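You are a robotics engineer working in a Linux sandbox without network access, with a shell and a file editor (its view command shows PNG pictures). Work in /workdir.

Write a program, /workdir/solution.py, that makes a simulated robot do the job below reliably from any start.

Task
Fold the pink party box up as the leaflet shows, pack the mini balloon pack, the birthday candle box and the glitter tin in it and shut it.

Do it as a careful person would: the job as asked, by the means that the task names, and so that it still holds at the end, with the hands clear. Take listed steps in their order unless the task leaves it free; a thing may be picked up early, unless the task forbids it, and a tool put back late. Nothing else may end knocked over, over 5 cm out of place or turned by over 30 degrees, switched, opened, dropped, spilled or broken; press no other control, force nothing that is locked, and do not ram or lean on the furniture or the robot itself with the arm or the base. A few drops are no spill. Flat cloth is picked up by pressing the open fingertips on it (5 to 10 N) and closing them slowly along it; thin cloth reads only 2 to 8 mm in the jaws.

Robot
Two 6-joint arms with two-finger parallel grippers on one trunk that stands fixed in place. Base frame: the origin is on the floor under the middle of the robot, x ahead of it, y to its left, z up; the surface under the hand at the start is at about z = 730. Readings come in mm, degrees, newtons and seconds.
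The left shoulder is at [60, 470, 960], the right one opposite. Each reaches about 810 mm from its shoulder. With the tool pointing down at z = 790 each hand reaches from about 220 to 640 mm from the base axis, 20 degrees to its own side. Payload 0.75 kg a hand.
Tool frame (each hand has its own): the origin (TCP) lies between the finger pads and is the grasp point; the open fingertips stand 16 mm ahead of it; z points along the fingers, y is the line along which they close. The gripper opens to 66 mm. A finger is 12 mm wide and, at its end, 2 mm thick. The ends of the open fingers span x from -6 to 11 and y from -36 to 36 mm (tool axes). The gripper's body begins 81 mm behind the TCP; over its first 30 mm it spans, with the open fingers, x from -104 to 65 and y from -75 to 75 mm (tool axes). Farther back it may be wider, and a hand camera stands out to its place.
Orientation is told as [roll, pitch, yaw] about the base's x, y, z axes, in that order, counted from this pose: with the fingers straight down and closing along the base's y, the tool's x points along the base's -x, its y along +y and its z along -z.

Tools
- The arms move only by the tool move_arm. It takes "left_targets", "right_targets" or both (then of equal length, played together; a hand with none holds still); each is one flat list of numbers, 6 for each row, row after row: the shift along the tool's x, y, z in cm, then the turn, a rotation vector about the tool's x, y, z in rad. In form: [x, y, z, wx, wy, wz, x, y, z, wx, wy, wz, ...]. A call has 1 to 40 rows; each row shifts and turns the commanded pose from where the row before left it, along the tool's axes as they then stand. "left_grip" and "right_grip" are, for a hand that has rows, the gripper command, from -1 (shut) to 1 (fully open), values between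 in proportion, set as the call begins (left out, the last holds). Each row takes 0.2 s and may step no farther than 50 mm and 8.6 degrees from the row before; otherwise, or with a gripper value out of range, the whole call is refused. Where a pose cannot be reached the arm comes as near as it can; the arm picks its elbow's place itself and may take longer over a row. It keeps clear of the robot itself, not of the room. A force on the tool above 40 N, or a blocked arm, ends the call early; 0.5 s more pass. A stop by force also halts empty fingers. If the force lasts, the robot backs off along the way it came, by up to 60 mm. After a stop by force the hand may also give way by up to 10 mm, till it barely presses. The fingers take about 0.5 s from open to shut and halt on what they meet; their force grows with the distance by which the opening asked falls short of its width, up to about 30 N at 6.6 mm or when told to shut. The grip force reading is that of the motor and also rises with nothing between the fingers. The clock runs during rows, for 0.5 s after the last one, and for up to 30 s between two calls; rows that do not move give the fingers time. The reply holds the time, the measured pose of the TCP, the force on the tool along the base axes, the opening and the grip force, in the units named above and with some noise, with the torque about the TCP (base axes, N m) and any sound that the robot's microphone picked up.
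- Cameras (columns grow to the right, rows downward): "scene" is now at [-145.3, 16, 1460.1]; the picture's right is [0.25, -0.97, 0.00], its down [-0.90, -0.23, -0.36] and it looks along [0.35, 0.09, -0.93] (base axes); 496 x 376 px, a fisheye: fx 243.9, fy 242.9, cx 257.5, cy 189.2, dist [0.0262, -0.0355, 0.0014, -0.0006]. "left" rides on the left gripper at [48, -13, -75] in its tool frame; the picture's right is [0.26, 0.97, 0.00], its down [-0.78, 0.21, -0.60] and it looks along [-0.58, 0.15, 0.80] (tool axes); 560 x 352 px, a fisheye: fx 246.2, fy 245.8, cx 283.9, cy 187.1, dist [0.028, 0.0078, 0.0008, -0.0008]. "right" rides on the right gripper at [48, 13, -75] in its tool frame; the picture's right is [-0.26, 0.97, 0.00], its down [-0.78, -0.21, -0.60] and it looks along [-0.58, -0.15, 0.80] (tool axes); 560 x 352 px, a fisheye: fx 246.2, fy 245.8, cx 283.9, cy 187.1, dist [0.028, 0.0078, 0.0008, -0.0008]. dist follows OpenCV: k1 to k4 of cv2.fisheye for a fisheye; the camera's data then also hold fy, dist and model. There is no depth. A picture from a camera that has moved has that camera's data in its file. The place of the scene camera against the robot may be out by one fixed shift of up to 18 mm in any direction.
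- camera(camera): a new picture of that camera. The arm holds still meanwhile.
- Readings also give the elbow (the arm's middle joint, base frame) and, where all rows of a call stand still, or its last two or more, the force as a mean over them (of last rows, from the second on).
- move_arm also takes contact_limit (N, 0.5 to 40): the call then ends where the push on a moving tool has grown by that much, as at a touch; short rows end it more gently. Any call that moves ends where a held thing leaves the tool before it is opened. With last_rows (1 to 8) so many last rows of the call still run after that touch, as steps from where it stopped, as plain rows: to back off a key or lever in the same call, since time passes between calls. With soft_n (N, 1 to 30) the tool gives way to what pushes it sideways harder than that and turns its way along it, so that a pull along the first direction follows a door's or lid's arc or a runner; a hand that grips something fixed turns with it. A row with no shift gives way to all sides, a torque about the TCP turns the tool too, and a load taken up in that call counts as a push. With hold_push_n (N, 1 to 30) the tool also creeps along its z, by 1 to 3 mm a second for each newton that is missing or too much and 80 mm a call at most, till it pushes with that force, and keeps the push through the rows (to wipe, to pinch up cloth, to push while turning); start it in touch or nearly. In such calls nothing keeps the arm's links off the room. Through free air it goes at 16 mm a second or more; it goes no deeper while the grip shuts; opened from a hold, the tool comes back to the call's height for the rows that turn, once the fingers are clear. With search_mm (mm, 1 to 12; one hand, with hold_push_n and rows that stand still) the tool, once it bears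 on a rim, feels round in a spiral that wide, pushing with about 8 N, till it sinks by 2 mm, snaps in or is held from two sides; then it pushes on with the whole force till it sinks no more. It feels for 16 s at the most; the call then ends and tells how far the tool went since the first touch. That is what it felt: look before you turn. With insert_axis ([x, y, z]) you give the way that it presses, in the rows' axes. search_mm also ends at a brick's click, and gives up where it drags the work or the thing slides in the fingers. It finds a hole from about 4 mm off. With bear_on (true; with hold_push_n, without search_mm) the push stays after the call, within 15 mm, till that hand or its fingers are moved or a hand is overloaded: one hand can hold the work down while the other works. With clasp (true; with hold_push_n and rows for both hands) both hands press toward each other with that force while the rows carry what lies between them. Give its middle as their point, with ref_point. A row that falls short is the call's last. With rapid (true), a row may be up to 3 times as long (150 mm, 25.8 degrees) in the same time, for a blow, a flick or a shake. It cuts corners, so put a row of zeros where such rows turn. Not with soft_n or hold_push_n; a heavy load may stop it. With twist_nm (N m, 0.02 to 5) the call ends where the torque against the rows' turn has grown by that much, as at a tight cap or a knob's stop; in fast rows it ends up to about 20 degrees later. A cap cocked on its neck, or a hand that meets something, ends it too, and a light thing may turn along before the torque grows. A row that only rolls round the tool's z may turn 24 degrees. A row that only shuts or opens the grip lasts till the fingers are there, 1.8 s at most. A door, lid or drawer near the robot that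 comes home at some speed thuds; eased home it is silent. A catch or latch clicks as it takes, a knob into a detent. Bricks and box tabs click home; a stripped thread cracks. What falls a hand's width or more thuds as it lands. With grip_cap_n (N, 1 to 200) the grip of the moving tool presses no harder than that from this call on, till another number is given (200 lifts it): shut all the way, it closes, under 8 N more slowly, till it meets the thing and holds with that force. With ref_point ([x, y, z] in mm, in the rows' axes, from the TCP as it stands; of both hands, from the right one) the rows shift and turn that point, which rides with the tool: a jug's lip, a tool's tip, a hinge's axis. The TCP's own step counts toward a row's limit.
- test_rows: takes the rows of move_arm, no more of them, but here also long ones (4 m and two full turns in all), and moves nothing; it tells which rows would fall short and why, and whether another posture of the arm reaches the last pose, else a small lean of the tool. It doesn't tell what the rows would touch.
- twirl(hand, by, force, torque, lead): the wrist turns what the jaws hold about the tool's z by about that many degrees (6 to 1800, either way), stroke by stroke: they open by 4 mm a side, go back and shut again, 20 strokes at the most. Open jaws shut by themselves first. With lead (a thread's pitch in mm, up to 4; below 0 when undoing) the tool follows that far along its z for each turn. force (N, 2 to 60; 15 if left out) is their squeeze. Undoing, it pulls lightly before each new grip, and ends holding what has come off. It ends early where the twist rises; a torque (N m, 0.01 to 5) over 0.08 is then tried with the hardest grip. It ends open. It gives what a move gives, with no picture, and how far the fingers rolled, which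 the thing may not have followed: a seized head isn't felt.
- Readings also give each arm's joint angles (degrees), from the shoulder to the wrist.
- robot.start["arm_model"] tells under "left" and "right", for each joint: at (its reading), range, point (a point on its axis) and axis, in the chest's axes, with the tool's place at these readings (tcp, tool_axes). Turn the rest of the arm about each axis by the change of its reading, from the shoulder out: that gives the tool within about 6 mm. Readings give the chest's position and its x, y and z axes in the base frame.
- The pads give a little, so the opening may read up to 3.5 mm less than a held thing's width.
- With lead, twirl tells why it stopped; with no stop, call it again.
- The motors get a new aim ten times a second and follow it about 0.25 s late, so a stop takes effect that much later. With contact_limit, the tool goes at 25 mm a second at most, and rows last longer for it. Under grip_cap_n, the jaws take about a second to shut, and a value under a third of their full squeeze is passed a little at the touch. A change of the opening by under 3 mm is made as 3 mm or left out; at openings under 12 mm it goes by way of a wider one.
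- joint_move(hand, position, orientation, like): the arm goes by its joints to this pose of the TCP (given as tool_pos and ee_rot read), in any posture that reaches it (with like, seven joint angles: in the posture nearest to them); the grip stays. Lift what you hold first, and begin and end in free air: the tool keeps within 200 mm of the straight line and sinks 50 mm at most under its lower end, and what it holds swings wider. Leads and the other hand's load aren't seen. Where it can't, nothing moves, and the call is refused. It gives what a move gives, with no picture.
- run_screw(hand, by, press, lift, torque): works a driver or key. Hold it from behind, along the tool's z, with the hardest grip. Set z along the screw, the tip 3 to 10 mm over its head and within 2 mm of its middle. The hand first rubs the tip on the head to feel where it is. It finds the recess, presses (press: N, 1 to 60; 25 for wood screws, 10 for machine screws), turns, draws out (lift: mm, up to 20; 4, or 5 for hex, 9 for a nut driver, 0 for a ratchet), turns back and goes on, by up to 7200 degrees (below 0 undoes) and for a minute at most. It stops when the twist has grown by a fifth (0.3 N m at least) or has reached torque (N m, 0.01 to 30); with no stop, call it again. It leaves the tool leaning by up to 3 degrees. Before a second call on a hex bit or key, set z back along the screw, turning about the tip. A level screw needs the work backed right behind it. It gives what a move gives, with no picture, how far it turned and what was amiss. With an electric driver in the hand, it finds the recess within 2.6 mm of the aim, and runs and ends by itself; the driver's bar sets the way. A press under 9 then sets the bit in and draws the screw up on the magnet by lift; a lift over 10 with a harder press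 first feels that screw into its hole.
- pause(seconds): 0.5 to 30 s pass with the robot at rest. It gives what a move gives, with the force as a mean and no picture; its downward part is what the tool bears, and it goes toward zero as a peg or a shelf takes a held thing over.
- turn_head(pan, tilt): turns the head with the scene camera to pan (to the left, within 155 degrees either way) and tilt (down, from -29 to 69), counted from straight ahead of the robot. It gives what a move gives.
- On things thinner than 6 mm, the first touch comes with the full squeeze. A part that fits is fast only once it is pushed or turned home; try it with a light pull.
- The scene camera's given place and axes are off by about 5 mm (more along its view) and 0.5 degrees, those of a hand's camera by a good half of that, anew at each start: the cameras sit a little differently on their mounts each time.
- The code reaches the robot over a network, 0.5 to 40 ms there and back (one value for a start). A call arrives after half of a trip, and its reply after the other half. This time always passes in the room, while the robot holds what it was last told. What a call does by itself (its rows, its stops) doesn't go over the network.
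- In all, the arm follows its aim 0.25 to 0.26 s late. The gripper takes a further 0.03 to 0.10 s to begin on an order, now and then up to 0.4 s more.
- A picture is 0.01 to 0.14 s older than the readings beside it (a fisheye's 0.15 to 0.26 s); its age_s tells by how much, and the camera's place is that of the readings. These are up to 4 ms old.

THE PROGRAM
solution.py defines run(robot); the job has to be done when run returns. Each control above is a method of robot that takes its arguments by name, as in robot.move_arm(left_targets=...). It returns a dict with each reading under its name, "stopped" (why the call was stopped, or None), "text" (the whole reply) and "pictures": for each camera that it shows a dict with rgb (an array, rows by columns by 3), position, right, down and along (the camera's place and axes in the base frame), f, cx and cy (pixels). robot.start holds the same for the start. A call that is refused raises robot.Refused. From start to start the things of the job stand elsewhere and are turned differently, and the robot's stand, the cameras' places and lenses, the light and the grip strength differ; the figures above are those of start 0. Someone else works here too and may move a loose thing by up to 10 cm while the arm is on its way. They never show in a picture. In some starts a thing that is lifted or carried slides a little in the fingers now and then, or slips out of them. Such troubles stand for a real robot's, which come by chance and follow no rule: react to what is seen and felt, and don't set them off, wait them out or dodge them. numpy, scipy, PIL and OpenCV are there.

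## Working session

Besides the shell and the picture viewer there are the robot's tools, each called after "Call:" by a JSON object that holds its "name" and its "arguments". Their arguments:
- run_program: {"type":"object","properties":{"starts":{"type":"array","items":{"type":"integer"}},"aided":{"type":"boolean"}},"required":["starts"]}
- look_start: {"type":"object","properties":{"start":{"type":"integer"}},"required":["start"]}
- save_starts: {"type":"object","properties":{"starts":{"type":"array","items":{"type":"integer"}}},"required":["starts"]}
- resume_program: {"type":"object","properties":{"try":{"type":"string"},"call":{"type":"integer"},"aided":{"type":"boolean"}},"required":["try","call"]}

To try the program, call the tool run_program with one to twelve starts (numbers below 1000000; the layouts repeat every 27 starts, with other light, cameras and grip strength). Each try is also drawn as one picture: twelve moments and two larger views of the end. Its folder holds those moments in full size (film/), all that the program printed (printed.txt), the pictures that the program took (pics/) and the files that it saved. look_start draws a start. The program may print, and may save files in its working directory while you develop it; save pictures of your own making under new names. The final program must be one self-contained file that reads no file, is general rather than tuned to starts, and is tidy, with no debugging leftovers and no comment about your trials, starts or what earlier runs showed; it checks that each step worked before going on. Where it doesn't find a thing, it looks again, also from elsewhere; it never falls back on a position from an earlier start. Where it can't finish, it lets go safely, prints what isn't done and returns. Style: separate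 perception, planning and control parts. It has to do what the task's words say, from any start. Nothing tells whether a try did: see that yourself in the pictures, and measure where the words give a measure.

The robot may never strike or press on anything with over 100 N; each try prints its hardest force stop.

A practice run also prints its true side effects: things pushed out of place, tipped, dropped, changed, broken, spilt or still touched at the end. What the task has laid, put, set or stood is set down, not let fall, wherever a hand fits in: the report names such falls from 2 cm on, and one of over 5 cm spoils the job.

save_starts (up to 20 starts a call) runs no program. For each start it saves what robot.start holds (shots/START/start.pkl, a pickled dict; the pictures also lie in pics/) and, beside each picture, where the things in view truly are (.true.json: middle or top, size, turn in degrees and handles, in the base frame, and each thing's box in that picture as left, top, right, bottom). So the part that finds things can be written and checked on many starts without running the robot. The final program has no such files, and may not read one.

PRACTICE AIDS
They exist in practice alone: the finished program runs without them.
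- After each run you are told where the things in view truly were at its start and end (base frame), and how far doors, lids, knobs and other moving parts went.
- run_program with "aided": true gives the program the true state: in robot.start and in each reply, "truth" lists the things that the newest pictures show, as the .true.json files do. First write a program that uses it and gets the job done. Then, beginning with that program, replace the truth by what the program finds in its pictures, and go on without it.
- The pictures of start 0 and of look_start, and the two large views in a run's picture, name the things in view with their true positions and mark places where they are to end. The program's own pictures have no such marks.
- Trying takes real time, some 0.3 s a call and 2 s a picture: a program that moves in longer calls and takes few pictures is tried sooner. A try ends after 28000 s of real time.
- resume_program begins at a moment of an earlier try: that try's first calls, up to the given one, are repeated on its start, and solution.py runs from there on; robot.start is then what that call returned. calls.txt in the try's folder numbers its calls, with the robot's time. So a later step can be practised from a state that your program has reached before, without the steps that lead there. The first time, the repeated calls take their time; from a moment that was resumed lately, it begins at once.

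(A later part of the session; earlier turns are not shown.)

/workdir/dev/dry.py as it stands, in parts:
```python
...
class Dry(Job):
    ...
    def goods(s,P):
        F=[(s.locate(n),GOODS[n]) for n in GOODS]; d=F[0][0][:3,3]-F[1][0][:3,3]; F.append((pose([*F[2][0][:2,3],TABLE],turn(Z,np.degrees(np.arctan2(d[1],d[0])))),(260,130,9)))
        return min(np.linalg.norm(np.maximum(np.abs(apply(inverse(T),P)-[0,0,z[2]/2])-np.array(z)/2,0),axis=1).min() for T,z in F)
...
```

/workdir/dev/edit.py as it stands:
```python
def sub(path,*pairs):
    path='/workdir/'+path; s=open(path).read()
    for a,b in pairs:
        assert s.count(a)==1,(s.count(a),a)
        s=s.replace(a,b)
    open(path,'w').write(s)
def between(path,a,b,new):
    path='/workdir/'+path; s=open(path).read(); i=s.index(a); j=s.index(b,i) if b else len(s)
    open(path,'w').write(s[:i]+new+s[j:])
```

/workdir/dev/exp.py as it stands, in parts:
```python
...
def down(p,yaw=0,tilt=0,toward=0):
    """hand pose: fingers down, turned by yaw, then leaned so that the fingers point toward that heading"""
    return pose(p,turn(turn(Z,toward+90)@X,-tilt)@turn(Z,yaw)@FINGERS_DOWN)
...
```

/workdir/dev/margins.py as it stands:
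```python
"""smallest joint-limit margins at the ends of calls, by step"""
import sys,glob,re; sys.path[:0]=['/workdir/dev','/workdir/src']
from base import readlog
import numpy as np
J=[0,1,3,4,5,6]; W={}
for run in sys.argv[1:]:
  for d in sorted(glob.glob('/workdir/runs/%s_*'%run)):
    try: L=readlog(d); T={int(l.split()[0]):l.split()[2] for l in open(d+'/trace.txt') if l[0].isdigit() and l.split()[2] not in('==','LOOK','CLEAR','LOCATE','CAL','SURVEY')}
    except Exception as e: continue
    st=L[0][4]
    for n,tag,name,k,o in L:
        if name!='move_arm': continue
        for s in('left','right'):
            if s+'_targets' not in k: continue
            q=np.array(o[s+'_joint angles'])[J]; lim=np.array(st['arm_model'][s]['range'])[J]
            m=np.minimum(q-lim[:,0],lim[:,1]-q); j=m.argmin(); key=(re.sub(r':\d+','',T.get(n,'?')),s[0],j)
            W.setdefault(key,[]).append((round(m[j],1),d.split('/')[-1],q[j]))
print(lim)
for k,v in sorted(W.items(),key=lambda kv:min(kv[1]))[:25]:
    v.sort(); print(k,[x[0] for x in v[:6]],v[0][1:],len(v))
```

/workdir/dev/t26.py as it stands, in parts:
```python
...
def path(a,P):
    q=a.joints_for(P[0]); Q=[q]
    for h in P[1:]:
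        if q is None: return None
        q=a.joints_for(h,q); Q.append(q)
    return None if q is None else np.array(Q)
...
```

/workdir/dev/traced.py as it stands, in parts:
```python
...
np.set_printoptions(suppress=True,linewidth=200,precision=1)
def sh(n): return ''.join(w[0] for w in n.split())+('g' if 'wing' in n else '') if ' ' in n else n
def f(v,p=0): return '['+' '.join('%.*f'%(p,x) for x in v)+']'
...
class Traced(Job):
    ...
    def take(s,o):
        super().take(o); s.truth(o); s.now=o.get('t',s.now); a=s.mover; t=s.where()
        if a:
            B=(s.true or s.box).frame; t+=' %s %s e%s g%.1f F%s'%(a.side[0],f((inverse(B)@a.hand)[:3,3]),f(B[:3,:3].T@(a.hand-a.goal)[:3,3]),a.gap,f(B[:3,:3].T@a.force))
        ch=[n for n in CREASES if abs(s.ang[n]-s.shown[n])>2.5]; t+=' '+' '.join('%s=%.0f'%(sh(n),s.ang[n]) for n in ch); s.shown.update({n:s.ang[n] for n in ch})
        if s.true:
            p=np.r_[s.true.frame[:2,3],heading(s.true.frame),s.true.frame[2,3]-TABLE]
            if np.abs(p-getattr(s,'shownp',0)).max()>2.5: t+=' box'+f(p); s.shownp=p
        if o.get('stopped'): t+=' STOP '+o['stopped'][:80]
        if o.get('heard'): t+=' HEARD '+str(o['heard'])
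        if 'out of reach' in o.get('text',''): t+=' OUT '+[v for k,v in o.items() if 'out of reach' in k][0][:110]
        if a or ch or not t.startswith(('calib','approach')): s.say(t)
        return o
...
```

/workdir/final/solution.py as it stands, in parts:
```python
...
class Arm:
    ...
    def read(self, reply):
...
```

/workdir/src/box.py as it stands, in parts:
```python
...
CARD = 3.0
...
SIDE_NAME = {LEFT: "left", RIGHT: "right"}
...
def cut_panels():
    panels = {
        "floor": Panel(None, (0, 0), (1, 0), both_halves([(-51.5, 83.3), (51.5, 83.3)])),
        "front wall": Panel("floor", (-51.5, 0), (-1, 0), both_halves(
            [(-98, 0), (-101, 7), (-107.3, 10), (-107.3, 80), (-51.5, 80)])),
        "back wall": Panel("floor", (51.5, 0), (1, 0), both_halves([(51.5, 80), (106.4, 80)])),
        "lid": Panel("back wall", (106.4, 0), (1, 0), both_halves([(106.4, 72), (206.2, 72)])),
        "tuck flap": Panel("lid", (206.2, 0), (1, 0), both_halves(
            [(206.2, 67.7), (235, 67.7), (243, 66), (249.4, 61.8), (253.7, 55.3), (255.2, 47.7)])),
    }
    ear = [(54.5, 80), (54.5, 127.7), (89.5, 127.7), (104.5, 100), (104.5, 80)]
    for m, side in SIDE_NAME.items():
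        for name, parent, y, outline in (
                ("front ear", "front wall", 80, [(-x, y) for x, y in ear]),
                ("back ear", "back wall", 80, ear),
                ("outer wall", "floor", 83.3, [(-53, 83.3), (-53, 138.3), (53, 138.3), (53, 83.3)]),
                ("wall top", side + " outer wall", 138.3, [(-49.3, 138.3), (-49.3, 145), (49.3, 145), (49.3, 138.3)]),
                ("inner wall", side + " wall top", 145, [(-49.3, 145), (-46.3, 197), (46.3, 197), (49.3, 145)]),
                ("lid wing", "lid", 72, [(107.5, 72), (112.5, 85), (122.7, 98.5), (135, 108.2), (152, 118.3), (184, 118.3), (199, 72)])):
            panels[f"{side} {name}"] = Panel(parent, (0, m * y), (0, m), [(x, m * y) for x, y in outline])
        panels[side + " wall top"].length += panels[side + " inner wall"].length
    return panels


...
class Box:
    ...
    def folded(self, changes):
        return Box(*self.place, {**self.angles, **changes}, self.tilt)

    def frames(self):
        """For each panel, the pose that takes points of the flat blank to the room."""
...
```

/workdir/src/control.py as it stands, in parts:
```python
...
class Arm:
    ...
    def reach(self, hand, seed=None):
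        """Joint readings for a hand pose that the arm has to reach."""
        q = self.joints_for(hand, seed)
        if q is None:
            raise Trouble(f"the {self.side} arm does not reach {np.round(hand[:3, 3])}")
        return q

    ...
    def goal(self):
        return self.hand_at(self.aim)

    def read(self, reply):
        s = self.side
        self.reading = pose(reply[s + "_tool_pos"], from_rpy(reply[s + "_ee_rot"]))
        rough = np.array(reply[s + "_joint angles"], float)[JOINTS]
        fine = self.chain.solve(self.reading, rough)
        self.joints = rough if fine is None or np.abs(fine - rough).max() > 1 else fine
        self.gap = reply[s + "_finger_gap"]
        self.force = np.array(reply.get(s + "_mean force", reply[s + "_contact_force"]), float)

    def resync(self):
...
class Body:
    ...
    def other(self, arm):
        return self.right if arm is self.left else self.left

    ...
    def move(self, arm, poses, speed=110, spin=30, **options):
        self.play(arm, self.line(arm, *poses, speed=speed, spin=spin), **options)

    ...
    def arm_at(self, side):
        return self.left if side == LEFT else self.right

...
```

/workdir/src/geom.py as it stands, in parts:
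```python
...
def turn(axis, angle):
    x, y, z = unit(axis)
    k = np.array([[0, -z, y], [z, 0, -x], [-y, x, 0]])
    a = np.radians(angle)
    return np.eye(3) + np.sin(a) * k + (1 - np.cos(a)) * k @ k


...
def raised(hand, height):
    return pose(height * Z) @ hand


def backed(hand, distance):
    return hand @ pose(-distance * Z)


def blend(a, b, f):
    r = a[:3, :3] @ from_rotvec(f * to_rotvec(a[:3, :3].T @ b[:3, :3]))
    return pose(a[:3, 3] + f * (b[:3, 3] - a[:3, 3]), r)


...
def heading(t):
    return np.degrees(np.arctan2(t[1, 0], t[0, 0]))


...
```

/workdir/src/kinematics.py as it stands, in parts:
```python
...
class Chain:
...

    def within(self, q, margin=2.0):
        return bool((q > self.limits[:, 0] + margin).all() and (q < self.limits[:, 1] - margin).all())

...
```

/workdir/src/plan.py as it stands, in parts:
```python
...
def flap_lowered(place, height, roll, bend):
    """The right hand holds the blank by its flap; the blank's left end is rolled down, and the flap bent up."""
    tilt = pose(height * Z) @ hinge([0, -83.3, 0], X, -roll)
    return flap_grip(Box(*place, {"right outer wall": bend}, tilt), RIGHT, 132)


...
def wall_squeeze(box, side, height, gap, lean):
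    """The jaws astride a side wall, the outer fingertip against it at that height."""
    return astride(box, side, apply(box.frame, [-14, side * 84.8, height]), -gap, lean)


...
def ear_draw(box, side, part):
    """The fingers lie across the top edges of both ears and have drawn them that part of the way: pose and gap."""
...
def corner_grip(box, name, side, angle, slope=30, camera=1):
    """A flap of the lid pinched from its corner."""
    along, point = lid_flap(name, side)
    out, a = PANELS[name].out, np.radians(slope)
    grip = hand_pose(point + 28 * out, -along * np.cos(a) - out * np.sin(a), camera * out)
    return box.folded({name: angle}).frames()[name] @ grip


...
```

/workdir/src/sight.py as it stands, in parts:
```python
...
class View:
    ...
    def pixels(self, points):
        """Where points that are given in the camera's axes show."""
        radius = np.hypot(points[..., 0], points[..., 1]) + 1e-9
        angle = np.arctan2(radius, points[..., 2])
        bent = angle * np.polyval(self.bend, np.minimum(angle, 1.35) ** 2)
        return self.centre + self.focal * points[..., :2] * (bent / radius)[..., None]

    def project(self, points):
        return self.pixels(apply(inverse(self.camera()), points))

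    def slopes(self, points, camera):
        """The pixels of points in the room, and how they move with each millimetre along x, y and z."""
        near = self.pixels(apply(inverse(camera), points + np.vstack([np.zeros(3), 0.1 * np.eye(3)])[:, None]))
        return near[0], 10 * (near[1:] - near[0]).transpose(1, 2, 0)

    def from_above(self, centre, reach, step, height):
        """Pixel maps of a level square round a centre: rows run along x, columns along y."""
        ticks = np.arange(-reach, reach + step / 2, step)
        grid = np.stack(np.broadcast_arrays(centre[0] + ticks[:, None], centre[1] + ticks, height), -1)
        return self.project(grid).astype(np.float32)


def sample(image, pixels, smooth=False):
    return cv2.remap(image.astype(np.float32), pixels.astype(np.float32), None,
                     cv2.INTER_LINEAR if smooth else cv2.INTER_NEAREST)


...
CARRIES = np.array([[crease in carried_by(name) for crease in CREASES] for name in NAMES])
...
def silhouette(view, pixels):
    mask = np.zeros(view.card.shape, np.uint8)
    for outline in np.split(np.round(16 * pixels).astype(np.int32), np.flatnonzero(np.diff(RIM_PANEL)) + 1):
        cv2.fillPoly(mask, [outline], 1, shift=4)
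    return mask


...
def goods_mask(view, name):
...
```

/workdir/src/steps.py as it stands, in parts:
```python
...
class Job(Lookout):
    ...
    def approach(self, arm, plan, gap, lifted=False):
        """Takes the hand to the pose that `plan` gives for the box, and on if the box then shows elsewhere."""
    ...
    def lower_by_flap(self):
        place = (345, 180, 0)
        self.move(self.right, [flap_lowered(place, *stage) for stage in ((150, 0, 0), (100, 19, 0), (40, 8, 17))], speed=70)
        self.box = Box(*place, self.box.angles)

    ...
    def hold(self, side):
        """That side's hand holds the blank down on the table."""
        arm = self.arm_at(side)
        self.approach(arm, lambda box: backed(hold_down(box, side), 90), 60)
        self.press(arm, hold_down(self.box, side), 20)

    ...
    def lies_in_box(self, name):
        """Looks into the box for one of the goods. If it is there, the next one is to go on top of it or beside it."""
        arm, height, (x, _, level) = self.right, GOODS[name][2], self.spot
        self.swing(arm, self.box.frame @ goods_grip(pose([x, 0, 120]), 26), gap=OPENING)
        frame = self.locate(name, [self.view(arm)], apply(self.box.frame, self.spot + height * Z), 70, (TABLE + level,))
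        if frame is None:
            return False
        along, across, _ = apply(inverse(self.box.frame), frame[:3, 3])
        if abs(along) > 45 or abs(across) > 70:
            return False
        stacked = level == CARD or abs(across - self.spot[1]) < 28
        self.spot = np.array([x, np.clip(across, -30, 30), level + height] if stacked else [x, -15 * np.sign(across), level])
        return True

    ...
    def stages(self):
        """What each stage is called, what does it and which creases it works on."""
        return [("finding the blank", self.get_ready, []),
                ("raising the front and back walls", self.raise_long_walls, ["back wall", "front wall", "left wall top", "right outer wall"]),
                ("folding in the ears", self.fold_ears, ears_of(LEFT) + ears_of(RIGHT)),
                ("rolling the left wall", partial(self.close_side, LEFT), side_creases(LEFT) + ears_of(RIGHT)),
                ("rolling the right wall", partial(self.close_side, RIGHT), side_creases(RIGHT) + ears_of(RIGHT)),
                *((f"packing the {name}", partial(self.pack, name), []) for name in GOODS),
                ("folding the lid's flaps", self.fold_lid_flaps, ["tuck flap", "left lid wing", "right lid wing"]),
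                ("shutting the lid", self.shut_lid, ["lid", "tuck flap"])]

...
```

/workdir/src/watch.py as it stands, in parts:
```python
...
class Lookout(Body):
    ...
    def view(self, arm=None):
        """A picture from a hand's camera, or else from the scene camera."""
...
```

```bash
cd /workdir; cat src/sight.py src/geom.py; cat dev/build.py
```

```text
from box import *

# ---------------------------------------------------------------------------
# Perception: pictures
# ---------------------------------------------------------------------------


class View:
    """A picture, sorted into pink card, plain background and what is too dark to tell."""

    def __init__(self, picture, carrier, state):
        self.carrier, self.state = carrier, state
        self.focal = np.array([picture["f"], picture["fy"]])
        self.centre = np.array([picture["cx"], picture["cy"]])
        self.bend = np.r_[picture["dist"][::-1], 1.0]
        self.rgb = cv2.GaussianBlur(picture["rgb"].astype(np.float32), (0, 0), 0.7)
        red, green, blue = self.rgb.transpose(2, 0, 1)
        total = red + green + blue + 30
        self.magenta = (red + blue) / 2 - green
        self.card = (self.magenta > 0.036 * total) & (self.magenta > 9) & (np.abs(red - blue - 0.1 * total) < 0.14 * total)
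        self.ground = (self.magenta < 0.018 * total) & ((total > 330) | (red - blue > 0.09 * total)) & (total > 150)

    def camera(self, errors=None):
        return self.carrier.camera_at(self.state, errors)

    def pixels(self, points):
        """Where points that are given in the camera's axes show."""
        radius = np.hypot(points[..., 0], points[..., 1]) + 1e-9
        angle = np.arctan2(radius, points[..., 2])
        bent = angle * np.polyval(self.bend, np.minimum(angle, 1.35) ** 2)
        return self.centre + self.focal * points[..., :2] * (bent / radius)[..., None]

    def project(self, points):
        return self.pixels(apply(inverse(self.camera()), points))

    def slopes(self, points, camera):
        """The pixels of points in the room, and how they move with each millimetre along x, y and z."""
        near = self.pixels(apply(inverse(camera), points + np.vstack([np.zeros(3), 0.1 * np.eye(3)])[:, None]))
        return near[0], 10 * (near[1:] - near[0]).transpose(1, 2, 0)

    def from_above(self, centre, reach, step, height):
        """Pixel maps of a level square round a centre: rows run along x, columns along y."""
        ticks = np.arange(-reach, reach + step / 2, step)
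        grid = np.stack(np.broadcast_arrays(centre[0] + ticks[:, None], centre[1] + ticks, height), -1)
        return self.project(grid).astype(np.float32)


def sample(image, pixels, smooth=False):
    return cv2.remap(image.astype(np.float32), pixels.astype(np.float32), None,
                     cv2.INTER_LINEAR if smooth else cv2.INTER_NEAREST)


def crossings(pixels, normals, reach, level, inside, outside):
    """How far along each normal the picture passes from inside to outside; NaN where it does not."""
    steps = np.arange(-reach - 4, reach + 4.1, 0.5)
    rays = pixels[:, None] + normals[:, None] * steps[:, None]
    level, inside, outside = sample(level, rays, True), sample(inside, rays), sample(outside, rays)
    fall = level[:, 6:-10] - level[:, 10:-6]
    valid = inside[:, :-16] * inside[:, 4:-12] * outside[:, 12:-4] * outside[:, 16:]
    rows, best = np.arange(len(pixels)), (fall * valid * np.exp(-(steps[8:-8] / reach) ** 2)).argmax(1)
    around = np.clip(best[:, None] + np.arange(-3, 4), 0, fall.shape[1] - 1)
    weights = np.maximum(fall[rows[:, None], around] - 0.4 * fall[rows, best][:, None], 1e-6)
    found = (weights * steps[8:-8][around]).sum(1) / weights.sum(1)
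    return np.where((valid[rows, best] > 0) & (fall[rows, best] > 0) & (np.abs(found) < reach - 0.5), found, np.nan)


# ---------------------------------------------------------------------------
# Perception: the box's model fitted to its outline in the pictures
# ---------------------------------------------------------------------------

NAMES = list(PANELS)
CREASES = NAMES[1:]


def rim(outline, spacing):
    """Points along a closed outline, and the outward normals there."""
    points, normals = [], []
    sense = np.sign(cv2.contourArea(outline.astype(np.float32), True))
    for a, b in zip(outline, np.roll(outline, -1, 0)):
        count = int(np.linalg.norm(b - a) / spacing + 1)
        points += [a + (b - a) * (i + 0.5) / count for i in range(count)]
        normals += [sense * unit([b[1] - a[1], a[0] - b[0]])] * count
    return np.pad(points, ((0, 0), (0, 1))), np.pad(normals, ((0, 0), (0, 1)))


def carried_by(name):
    return [name] + (carried_by(PANELS[name].parent) if PANELS[name].parent else [])


RIMS = [rim(PANELS[name].outline, 4.0) for name in NAMES]
RIM_PANEL = np.concatenate([[i] * len(points) for i, (points, _) in enumerate(RIMS)])
RIM_POINTS, RIM_NORMALS = (np.vstack(part) for part in zip(*RIMS))
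CARRIES = np.array([[crease in carried_by(name) for crease in CREASES] for name in NAMES])


def rim_in_room(box, eye):
    """Rim points on those faces of the panels that are turned to the eye, their normals, and the faces' slant."""
    frames = np.array(list(box.frames().values()))[RIM_PANEL]
    points = np.einsum("nij,nj->ni", frames[:, :3, :3], RIM_POINTS) + frames[:, :3, 3]
    facing = (unit(eye - points) * frames[:, :3, 2]).sum(1)
    points += frames[:, :3, 2] * CARD * (facing > 0)[:, None]
    return points, np.einsum("nij,nj->ni", frames[:, :3, :3], RIM_NORMALS), frames[:, :3, 2], np.abs(facing)


def silhouette(view, pixels):
    mask = np.zeros(view.card.shape, np.uint8)
    for outline in np.split(np.round(16 * pixels).astype(np.int32), np.flatnonzero(np.diff(RIM_PANEL)) + 1):
        cv2.fillPoly(mask, [outline], 1, shift=4)
    return mask


def shadow(view, box):
    """The pixels that the box would cover."""
    camera = view.camera()
    return silhouette(view, view.pixels(apply(inverse(camera), rim_in_room(box, camera[:3, 3])[0])))


def outline_misfit(view, box, reach):
    """For points of the box's outline: their panel, their place, the slope of the misfit there and the misfit (px)."""
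    camera = view.camera()
    points, outward, upward, facing = rim_in_room(box, camera[:3, 3])
    pixels, slopes = view.slopes(points, camera)
    along = unit(np.einsum("nij,nj->ni", slopes, np.cross(upward, outward)))
    normals = along[:, ::-1] * [1, -1]
    normals *= np.sign(np.einsum("ni,nij,nj->n", normals, slopes, outward))[:, None]
    covered = sample(silhouette(view, pixels), pixels[:, None] + normals[:, None] * np.array([-4, -2, 2, 3.5, 5])[:, None])
    keep = np.flatnonzero(covered[:, :2].all(1) & ~covered[:, 2:].any(1) & (facing > 0.08))
    found = crossings(pixels[keep], normals[keep], reach, view.magenta, view.card, view.ground) if len(keep) else keep
    keep, found = keep[np.isfinite(found)], found[np.isfinite(found)]
    return RIM_PANEL[keep], points[keep], np.einsum("ni,nij->nj", normals[keep], slopes[keep]), found


def box_slopes(box, panels, points, slopes):
    """How the misfit changes with x, y, yaw, height, roll, pitch and each crease."""
    frames = box.frames()
    floor = frames["floor"]
    axes = np.array([Z, floor[:3, 0], floor[:3, 1]] + [frames[name][:3, :3] @ PANELS[name].axis for name in CREASES])
    pivots = np.array([[*box.place[:2], TABLE], floor[:3, 3], floor[:3, 3]]
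                      + [apply(frames[name], PANELS[name].crease) for name in CREASES])
    turns = np.radians(np.cross(points, slopes) @ axes.T - slopes @ np.cross(axes, pivots).T)
    return np.column_stack([slopes[:, :2], turns[:, 0], slopes @ floor[:3, 2], turns[:, 1:3], turns[:, 3:] * CARRIES[panels]])


def camera_slopes(view, points, slopes):
    """How the misfit changes with the errors of what carries the camera."""
    errors, back = view.carrier.errors, inverse(view.camera())
    moves = np.array([view.camera(errors + 0.01 * step) @ back for step in np.eye(len(errors))])
    spins = moves[:, [2, 0, 1], [1, 2, 0]]
    return -100 * (np.cross(points, slopes) @ spins.T + slopes @ moves[:, :3, 3].T)


def changed(box, step):
    angles = {name: box.angles[name] + change for name, change in zip(CREASES, step[6:])}
    return Box(*(box.place + step[:3]), angles, box.tilt @ pose(step[3] * Z, from_rotvec([*step[4:6], 0])))


def fit_outline(views, box, doubt, reaches, carriers=()):
    """The box fitted to the pictures; the errors of the carriers are fitted along with it."""
    first = np.cumsum([len(doubt)] + [len(carrier.errors) for carrier in carriers])
    prior = np.concatenate([doubt] + [carrier.doubt for carrier in carriers]) ** -2.0
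    offset = np.concatenate([np.zeros(len(doubt))] + [carrier.errors for carrier in carriers])
    for reach in reaches:
        rows, misfits, noises = [], [], []
        for view in views:
            near = max(3.0, reach * view.carrier.closeness)
            panels, points, slopes, misfit = outline_misfit(view, box, near)
            block = np.zeros((len(misfit), len(prior)))
            block[:, :len(doubt)] = box_slopes(box, panels, points, slopes)
            if view.carrier in carriers:
                i = carriers.index(view.carrier)
                block[:, first[i]:first[i + 1]] = camera_slopes(view, points, slopes)
            rows.append(block)
            misfits.append(misfit)
            noises.append(np.hypot(0.1 * near, 0.5 * np.linalg.norm(slopes, axis=1)))
        noise = np.concatenate(noises)
        rows, misfit, step = np.vstack(rows) / noise[:, None], np.concatenate(misfits) / noise, np.zeros(len(prior))
        for bound in (6, 4, 3, 2, 2, 2):
            weighted = rows.T * (0.15 / (1 + ((misfit - rows @ step) / bound) ** 2) ** 2)
            step = np.linalg.solve(weighted @ rows + np.diag(prior), weighted @ misfit - prior * offset)
        offset += step
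        box = changed(box, step[:len(doubt)])
        for carrier, a, b in zip(carriers, first, first[1:]):
            carrier.errors = offset[a:b].copy()
    return box


def doubt_of(box, place, lift=0.0, loose=()):
    """How far the box may be from where it is thought to be, in the order of `changed`."""
    def give(name):
        lying = not lift and all(abs(box.angles[crease]) < 4 for crease in carried_by(name)[:-1])
        return 12 if name in loose else 0.05 if lying else 1.5
    return np.array([place, place, place / 2, lift, lift / 2, lift / 2] + [give(name) for name in CREASES]) + 0.01


def search_table(view, box, reach, yaws):
    """Where within reach the box matches the pink in a picture best."""
    step, size = 4.0, 320
    evidence = view.card.astype(np.float32) - view.ground
    around = sample(evidence, view.from_above(box.place, size + reach, step, TABLE), True)
    inner, best = view.from_above(box.place, size, step, TABLE), (-np.inf, None)
    for yaw in yaws:
        shape = sample(shadow(view, Box(*(box.place + yaw * Z), box.angles, box.tilt)), inner, True)
        _, score, _, (column, row) = cv2.minMaxLoc(cv2.matchTemplate(around, shape, cv2.TM_CCORR))
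        if score > best[0]:
            best = score, box.place + [row * step - reach, column * step - reach, yaw]
    return Box(*best[1], box.angles, box.tilt)


def match(views, box):
    """How much pink, less how much background, the box would cover in the pictures."""
    masks = [shadow(view, box) > 0 for view in views]
    return sum((int(view.card[mask].sum()) - int(view.ground[mask].sum())) / view.carrier.closeness ** 2
               for view, mask in zip(views, masks))


def bare_share(view, box):
    """The share of the box's place in a picture at which the background shows."""
    mask = shadow(view, box) > 0
    return (view.ground[mask].sum() + 1) / (view.ground[mask].sum() + view.card[mask].sum() + 1)


def shows(views, box):
    """Whether the box is to be seen at that place in one of the pictures."""
    return any(view.card[shadow(view, box) > 0].sum() > 400 and bare_share(view, box) < 0.3 for view in views)


def blur(view, box):
    """How far the outline in a picture lies from the box's, as a rule (px)."""
    misfit = outline_misfit(view, box, 4)[3]
    return np.median(np.abs(misfit)) if len(misfit) > 20 else np.inf


def scan_crease(views, box, name, expected):
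    """The fold of one crease that matches best; where the pictures do not tell, the expected one stays."""
    angles = [expected] + [expected + change for change in range(-104, 105, 8) if -4 < expected + change < 108]
    return box.folded({name: max(angles, key=lambda a: match(views, box.folded({name: a})) - 6 * abs(a - expected))})


def track(views, box, loose=(), lifted=False):
    """The box as the pictures show it; the first is the scene's. `loose` names the creases that were worked on."""
    def refined(guess):
        for name in loose:
            guess = scan_crease(views, guess, name, box.angles[name])
        guess = fit_outline(views, guess, doubt_of(guess, 8, 8 * lifted), (30, 20, 12))
        return fit_outline(views, guess, doubt_of(guess, 4, 4 * lifted, loose), (12, 8, 5, 3))
    found = [refined(box)]
    if not lifted and bare_share(views[0], found[0]) > 0.06:
        moved = box
        for reach, yaws in ((160, range(-48, 49, 6)), (32, range(-6, 7, 3))):
            moved = search_table(views[0], moved, reach, yaws)
        found.append(refined(moved))
    return max(found, key=lambda guess: match(views, guess))


def recover(views, box, loose):
    """Tracks a box that lies on the table after a mishap: first for its place, then for its folds."""
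    place = track(views, Box(*box.place, box.angles), loose).place
    return track(views, Box(*place, box.angles), 2 * loose)


# ---------------------------------------------------------------------------
# Perception: the goods
# ---------------------------------------------------------------------------

SHELF_SIDE = -330.0


def goods_mask(view, name):
    red, green, blue = view.rgb.transpose(2, 0, 1)
    total = red + green + blue + 40
    if name == "balloon pack":
        return (blue - red > 0.1 * total) & (blue - green > 0.04 * total)
    if name == "candle box":
        return (green - blue - 0.8 * np.abs(red - green) > 0.095 * total) & (red > green - 0.02 * total)
    return (green - red > 0.06 * total) & (green - blue > 0.07 * total)


def goods_rim(name):
    length, width, height = GOODS[name]
    if name == "glitter tin":
        outline = np.array([turn(Z, a) @ X * length / 2 for a in range(0, 360, 10)])
    else:
        corners = np.array([(1, 1, 0), (-1, 1, 0), (-1, -1, 0), (1, -1, 0)]) * [length / 2, width / 2, 0]
        outline = np.linspace(corners, np.roll(corners, 1, 0), 6)[1:].reshape(-1, 3)
    return np.vstack([outline, outline + height * Z])


def spot_goods(views, name, near, reach):
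    """The place within reach where the thing's colour shows best, or None. `near` also tells its top's height."""
    step, radius = 3.0, GOODS[name][0] / 2
    seen = np.max([sample(goods_mask(view, name), view.from_above(near, reach + 60, step, near[2])) for view in views], 0)
    ticks = np.arange(-60, 61, step)
    distance = np.hypot(ticks[:, None], ticks)
    disc = ((distance < radius) - 1.0 * (np.abs(distance - radius - 16) < 8)) / (distance < radius).sum()
    score = np.minimum(cv2.matchTemplate(seen, disc.astype(np.float32), cv2.TM_CCORR), 0.7)
    offsets = np.moveaxis(np.indices(score.shape), 0, -1) * step - reach
    score[near[1] + offsets[..., 1] < SHELF_SIDE] = 0
    best = np.unravel_index((score - np.linalg.norm(offsets, axis=-1) / 1500).argmax(), score.shape)
    return np.array([*(near[:2] + offsets[best]), near[2]]) if score[best] > 0.2 else None


def fit_goods(views, name, top, levels):
    """The frame under a thing that was spotted at `top` and lies on one of the levels, or None."""
    body, ways = goods_rim(name), np.array([(turn(Z, a) @ X)[:2] for a in range(0, 360, 10)]).T
    ring = top + np.array([turn(Z, a) @ X * (GOODS[name][0] / 2 + 26) for a in range(0, 360, 15)])
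    extents = []
    for view in views:
        region = cv2.fillPoly(np.zeros(view.card.shape, np.uint8), [np.int32(view.project(ring))], 1)
        _, labels, stats, _ = cv2.connectedComponentsWithStats(region * goods_mask(view, name))
        areas = stats[1:, cv2.CC_STAT_AREA]
        if areas.sum() > 0.06 * region.sum() > 0:
            pixels = np.argwhere(np.isin(labels, 1 + np.flatnonzero(areas > 0.02 * areas.max() + 2)))[:, ::-1]
            extents.append((view, (pixels @ ways).max(0)))
    if not extents:
        return None

    def misfit(x, level):
        points = apply(pose([*x[:2], level], turn(Z, x[2])), body)
        return np.concatenate([(view.project(points) @ ways).max(0) - extent - x[3] for view, extent in extents] + [4 * x[3:]])

    def fit_on(level):
        yaws = (0,) if name == "glitter tin" else (0, 45, 90, 135)
        fits = [least_squares(misfit, [*top[:2], yaw, 0], loss="cauchy", args=(level,), max_nfev=25) for yaw in yaws]
        x, y, yaw, rim_width = min(fits, key=lambda fit: fit.cost).x
        return abs(rim_width - 0.3) + 0.8 * levels.index(level), pose([x, y, level], turn(Z, yaw))
    return min(map(fit_on, levels), key=lambda fit: fit[0])[1]
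from contextlib import contextmanager, suppress
from functools import partial

import cv2
import numpy as np
from scipy.optimize import least_squares
from scipy.spatial import cKDTree
from scipy.spatial.transform import Rotation

# ---------------------------------------------------------------------------
# Geometry. Lengths are in mm, angles in degrees, poses are 4 x 4 matrices.
# ---------------------------------------------------------------------------

X, Y, Z = np.eye(3)
FINGERS_DOWN = np.diag([-1.0, 1.0, -1.0])


class Trouble(Exception):
    """A step did not work out."""


def unit(v):
    v = np.asarray(v, float)
    return v / (np.linalg.norm(v, axis=-1, keepdims=True) + 1e-12)


def turn(axis, angle):
    x, y, z = unit(axis)
    k = np.array([[0, -z, y], [z, 0, -x], [-y, x, 0]])
    a = np.radians(angle)
    return np.eye(3) + np.sin(a) * k + (1 - np.cos(a)) * k @ k


def from_rotvec(v):
    return turn(v, np.linalg.norm(v))


def to_rotvec(r):
    return np.degrees(cv2.Rodrigues(np.ascontiguousarray(r))[0].ravel())


def pose(position=(0, 0, 0), rotation=None):
    t = np.eye(4)
    t[:3, 3] = position
    if rotation is not None:
        t[:3, :3] = rotation
    return t


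def inverse(t):
    return pose(-t[:3, :3].T @ t[:3, 3], t[:3, :3].T)


def apply(t, points):
    return np.asarray(points, float) @ t[:3, :3].T + t[:3, 3]


def hinge(point, axis, angle):
    r = turn(axis, angle)
    return pose(np.asarray(point, float) - r @ point, r)


def raised(hand, height):
    return pose(height * Z) @ hand


def backed(hand, distance):
    return hand @ pose(-distance * Z)


def blend(a, b, f):
    r = a[:3, :3] @ from_rotvec(f * to_rotvec(a[:3, :3].T @ b[:3, :3]))
    return pose(a[:3, 3] + f * (b[:3, 3] - a[:3, 3]), r)


def gap_between(a, b):
    """Distance and angle between two poses."""
    return (np.linalg.norm(a[:3, 3] - b[:3, 3]),
            np.linalg.norm(to_rotvec(a[:3, :3].T @ b[:3, :3])))


def from_rpy(rpy):
    return Rotation.from_euler("xyz", rpy, degrees=True).as_matrix() @ FINGERS_DOWN


def to_rpy(r):
    return Rotation.from_matrix(r @ FINGERS_DOWN).as_euler("xyz", degrees=True)


def heading(t):
    return np.degrees(np.arctan2(t[1, 0], t[0, 0]))


def wrap(angle, period=360.0):
    return (angle + period / 2) % period - period / 2
"""build.py : src/*.py -> final/solution.py"""
import re,os
head='''"""Folds the party box as its leaflet shows, packs the three goods in it and shuts it.

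The parts, in this order: geometry and models of the arm and the box; perception (the box and the goods in the
pictures); planning (free ways and hand poses); control (from hand poses to the robot's rows); the job's steps.
"""

'''
parts=[re.sub(r'(?m)^from \w+ import \*\n','',open('/workdir/src/%s.py'%n).read()).strip('\n') for n in 'geom kinematics box sight room plan control watch steps'.split()]
os.makedirs('/workdir/final',exist_ok=True); open('/workdir/final/solution.py','w').write(head+'\n\n\n'.join(parts)+'\n')
```

```bash
cd /workdir; python3 - <<'EOF'
import sys; sys.path.insert(0,'dev')
from edit import sub
sub('src/kinematics.py',('def within(self, q, margin=2.0):','def within(self, q, margin=1.0):'))
sub('src/geom.py',('''def heading(t):
    return np.degrees(np.arctan2(t[1, 0], t[0, 0]))


''',''))
sub('dev/traced.py',("def sh(n):","def heading(t): return np.degrees(np.arctan2(t[1,0],t[0,0]))\ndef sh(n):"))
EOF
python3 dev/build.py; python3 - <<'EOF'
import ast,re,collections
src=open('/workdir/final/solution.py').read(); t=ast.parse(src)
words=collections.Counter(re.findall(r'[A-Za-z_]\w*',src))
defs=[n.name for n in ast.walk(t) if isinstance(n,(ast.FunctionDef,ast.ClassDef))]+[x.id for n in t.body if isinstance(n,ast.Assign) for y in n.targets for x in ast.walk(y) if isinstance(x,ast.Name)]
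print('unused',[d for d in defs if words[d]<2])
attrs=collections.Counter((n.attr,isinstance(n.ctx,ast.Store)) for n in ast.walk(t) if isinstance(n,ast.Attribute))
print('attrs never read',[a for a,s in attrs if s and (a,False) not in attrs])
for f in ast.walk(t):
    if isinstance(f,ast.FunctionDef):
        loads={n.id for n in ast.walk(f) if isinstance(n,ast.Name) and isinstance(n.ctx,ast.Load)}
        st={n.id for n in ast.walk(f) if isinstance(n,ast.Name) and isinstance(n.ctx,ast.Store)}|{a.arg for a in f.args.args}
        u=st-loads-{'_','self'}
        if u: print(f.name,u)
print(max(map(len,src.splitlines())),sum(len(l)>130 for l in src.splitlines()),sum(len(l)>120 for l in src.splitlines()))
EOF
cat dev/full.py; cp dev/full.py solution.py
```

```text
unused []
attrs never read ['force']
142 2 20
import sys; sys.path.insert(0,'/workdir/dev')
from traced import *
def run(robot):
    Traced(robot).run()
```

```bash
cd /workdir; python3 - <<'EOF'
import sys; sys.path.insert(0,'dev')
from edit import sub
sub('src/control.py',('''        self.force = np.array(reply.get(s + "_mean force", reply[s + "_contact_force"]), float)
''',''))
sub('dev/traced.py',("f(B[:3,:3].T@a.force))","f(B[:3,:3].T@np.array(o.get(a.side+'_mean force',o[a.side+'_contact_force']),float)))"))
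EOF
grep -n '.\{121,\}' src/*.py
```

```text
src/box.py:57:                ("lid wing", "lid", 72, [(107.5, 72), (112.5, 85), (122.7, 98.5), (135, 108.2), (152, 118.3), (184, 118.3), (199, 72)])):
src/control.py:167:            paths[other] = [other.reach(blend(other.goal, partner, (i + 1) / len(path)), other.aim) for i in range(len(path))]
src/control.py:233:        """Comes down to a pose exactly: no joint turns back on the last stretch, and the error on the way is taken up."""
src/plan.py:35:    """One fingertip inside the front wall's crease, the other beyond its edge: the pose, the first one's inset, the span.
src/plan.py:147:    frames = box.folded({crease: box.angles[crease] + part * (goal[crease] - box.angles[crease]) for crease in goal}).frames()
src/room.py:60:    shifts += [(70 * Z + 90 * turn(Z, a) @ X, 0) for a in (180, 225, 135, 270, 90)] + [(200 * Z, 0), (70 * Z - 160 * X, 0)]
src/sight.py:20:        self.card = (self.magenta > 0.036 * total) & (self.magenta > 9) & (np.abs(red - blue - 0.1 * total) < 0.14 * total)
src/sight.py:126:    covered = sample(silhouette(view, pixels), pixels[:, None] + normals[:, None] * np.array([-4, -2, 2, 3.5, 5])[:, None])
src/sight.py:141:    return np.column_stack([slopes[:, :2], turns[:, 0], slopes @ floor[:3, 2], turns[:, 1:3], turns[:, 3:] * CARRIES[panels]])
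src/sight.py:291:    seen = np.max([sample(goods_mask(view, name), view.from_above(near, reach + 60, step, near[2])) for view in views], 0)
src/sight.py:319:        return np.concatenate([(view.project(points) @ ways).max(0) - extent - x[3] for view, extent in extents] + [4 * x[3:]])
src/steps.py:167:        self.move(self.right, [flap_lowered(place, *stage) for stage in ((150, 0, 0), (100, 19, 0), (40, 8, 17))], speed=70)
src/steps.py:340:        self.approach(arm, lambda box: raised(backed(ear_draw(box, side, 0)[0], 50), 30), ear_draw(self.box, side, 0)[1])
src/steps.py:365:        """Pushes the flap over the ears, then squeezes it till its tab locks. Ends with the open jaws astride the wall."""
src/steps.py:378:            self.move(arm, [wall_squeeze(box, side, 18, gap, lean) for gap, lean in ((21, 2), (14, 8))], spin=12, still=2)
src/steps.py:444:        """Brings the open jaws close over one of the goods, looking on the way. Returns its frame and the grasp's plan."""
src/steps.py:464:        """Shuts the jaws on one of the goods. Returns that pose of the hand, and the one in the box for setting it down."""
src/steps.py:502:        self.spot = np.array([x, np.clip(across, -30, 30), level + height] if stacked else [x, -15 * np.sign(across), level])
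src/steps.py:530:        self.move(arm, [corner_grip(box, name, side, a, slope) for a in np.linspace(first, top, 9)[1:]], spin=30, still=5)
src/steps.py:632:                ("raising the front and back walls", self.raise_long_walls, ["back wall", "front wall", "left wall top", "right outer wall"]),
```

```bash
cd /workdir; python3 - <<'EOF'
import sys; sys.path.insert(0,'dev')
from edit import sub
sub('src/box.py',('''                ("lid wing", "lid", 72, [(107.5, 72), (112.5, 85), (122.7, 98.5), (135, 108.2), (152, 118.3), (184, 118.3), (199, 72)])):''','''                ("lid wing", "lid", 72, wing)):'''),
('''    for m, side in SIDE_NAME.items():''','''    wing = [(107.5, 72), (112.5, 85), (122.7, 98.5), (135, 108.2), (152, 118.3), (184, 118.3), (199, 72)]
    for m, side in SIDE_NAME.items():'''))
sub('src/control.py',('''            paths[other] = [other.reach(blend(other.goal, partner, (i + 1) / len(path)), other.aim) for i in range(len(path))]
''','''            shares = np.linspace(0, 1, len(path) + 1)[1:]
            paths[other] = [other.reach(blend(other.goal, partner, share), other.aim) for share in shares]
'''),('"""Comes down to a pose exactly: no joint turns back on the last stretch, and the error on the way is taken up."""','"""Comes down to a pose exactly: no joint turns back on the last stretch, and the error is taken up."""'))
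sub('src/plan.py',('''"""One fingertip inside the front wall's crease, the other beyond its edge: the pose, the first one's inset, the span.
''','''"""One fingertip inside the front wall's crease, the other beyond its edge: pose, the first one's inset, span.
'''),('''    frames = box.folded({crease: box.angles[crease] + part * (goal[crease] - box.angles[crease]) for crease in goal}).frames()
''','''    frames = box.folded({crease: (1 - part) * box.angles[crease] + part * goal[crease] for crease in goal}).frames()
'''))
sub('src/room.py',('''    shifts += [(70 * Z + 90 * turn(Z, a) @ X, 0) for a in (180, 225, 135, 270, 90)] + [(200 * Z, 0), (70 * Z - 160 * X, 0)]
''','''    shifts += [(70 * Z + 90 * turn(Z, a) @ X, 0) for a in (180, 225, 135, 270, 90)]
    shifts += [(200 * Z, 0), (70 * Z - 160 * X, 0)]
'''))
sub('src/sight.py',('''        self.card = (self.magenta > 0.036 * total) & (self.magenta > 9) & (np.abs(red - blue - 0.1 * total) < 0.14 * total)
''','''        self.card = (self.magenta > np.maximum(0.036 * total, 9)) & (np.abs(red - blue - 0.1 * total) < 0.14 * total)
'''),('''    covered = sample(silhouette(view, pixels), pixels[:, None] + normals[:, None] * np.array([-4, -2, 2, 3.5, 5])[:, None])
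''','''    across = pixels[:, None] + normals[:, None] * np.array([-4, -2, 2, 3.5, 5])[:, None]
    covered = sample(silhouette(view, pixels), across)
'''),('''    return np.column_stack([slopes[:, :2], turns[:, 0], slopes @ floor[:3, 2], turns[:, 1:3], turns[:, 3:] * CARRIES[panels]])
''','''    folds = turns[:, 3:] * CARRIES[panels]
    return np.column_stack([slopes[:, :2], turns[:, 0], slopes @ floor[:3, 2], turns[:, 1:3], folds])
'''),('''    seen = np.max([sample(goods_mask(view, name), view.from_above(near, reach + 60, step, near[2])) for view in views], 0)
''','''    maps = [sample(goods_mask(view, name), view.from_above(near, reach + 60, step, near[2])) for view in views]
'''),('cv2.matchTemplate(seen, disc','cv2.matchTemplate(np.max(maps, 0), disc'),
('''        return np.concatenate([(view.project(points) @ ways).max(0) - extent - x[3] for view, extent in extents] + [4 * x[3:]])
''','''        excess = [(view.project(points) @ ways).max(0) - extent - x[3] for view, extent in extents]
        return np.concatenate(excess + [4 * x[3:]])
'''))
sub('src/steps.py',('''        place = (345, 180, 0)
        self.move(self.right, [flap_lowered(place, *stage) for stage in ((150, 0, 0), (100, 19, 0), (40, 8, 17))], speed=70)
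''','''        place, stages = (345, 180, 0), ((150, 0, 0), (100, 19, 0), (40, 8, 17))
        self.move(self.right, [flap_lowered(place, *stage) for stage in stages], speed=70)
'''),('''        arm = self.arm_at(side)
        self.approach(arm, lambda box: raised(backed(ear_draw(box, side, 0)[0], 50), 30), ear_draw(self.box, side, 0)[1])
''','''        arm, gap = self.arm_at(side), ear_draw(self.box, side, 0)[1]
        self.approach(arm, lambda box: raised(backed(ear_draw(box, side, 0)[0], 50), 30), gap)
'''),('"""Pushes the flap over the ears, then squeezes it till its tab locks. Ends with the open jaws astride the wall."""','"""Pushes the flap over the ears and squeezes it till its tab locks. Ends with open jaws astride the wall."""'),
('''            self.move(arm, [wall_squeeze(box, side, 18, gap, lean) for gap, lean in ((21, 2), (14, 8))], spin=12, still=2)
''','''            self.move(arm, [wall_squeeze(box, side, 18, 21, 2), wall_squeeze(box, side, 18, 14, 8)], spin=12, still=2)
'''),('"""Brings the open jaws close over one of the goods, looking on the way. Returns its frame and the grasp\'s plan."""','"""Brings the open jaws close over one of the goods, looking on the way. Returns its frame and the grasp."""'),
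('"""Shuts the jaws on one of the goods. Returns that pose of the hand, and the one in the box for setting it down."""','"""Shuts the jaws on one of the goods. Returns that hand pose, and the one in the box for setting it down."""'),
('''        stacked = level == CARD or abs(across - self.spot[1]) < 28
        self.spot = np.array([x, np.clip(across, -30, 30), level + height] if stacked else [x, -15 * np.sign(across), level])
''','''        if level == CARD or abs(across - self.spot[1]) < 28:
            self.spot = np.array([x, np.clip(across, -30, 30), level + height])
        else:
            self.spot = np.array([x, -15 * np.sign(across), level])
'''),('''        self.move(arm, [corner_grip(box, name, side, a, slope) for a in np.linspace(first, top, 9)[1:]], spin=30, still=5)
''','''        self.move(arm, [corner_grip(box, name, side, a, slope) for a in np.linspace(first, top, 9)[1:]], still=5)
'''),('''        return [("finding the blank", self.get_ready, []),
                ("raising the front and back walls", self.raise_long_walls, ["back wall", "front wall", "left wall top", "right outer wall"]),
''','''        walls = ["back wall", "front wall", "left wall top", "right outer wall"]
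        return [("finding the blank", self.get_ready, []),
                ("raising the front and back walls", self.raise_long_walls, walls),
'''))
EOF
grep -n '.\{121,\}' src/*.py; cd dev; python3 dry3.py 0 3
```

```text
0 6s  
1 6s  
2 5s  
```

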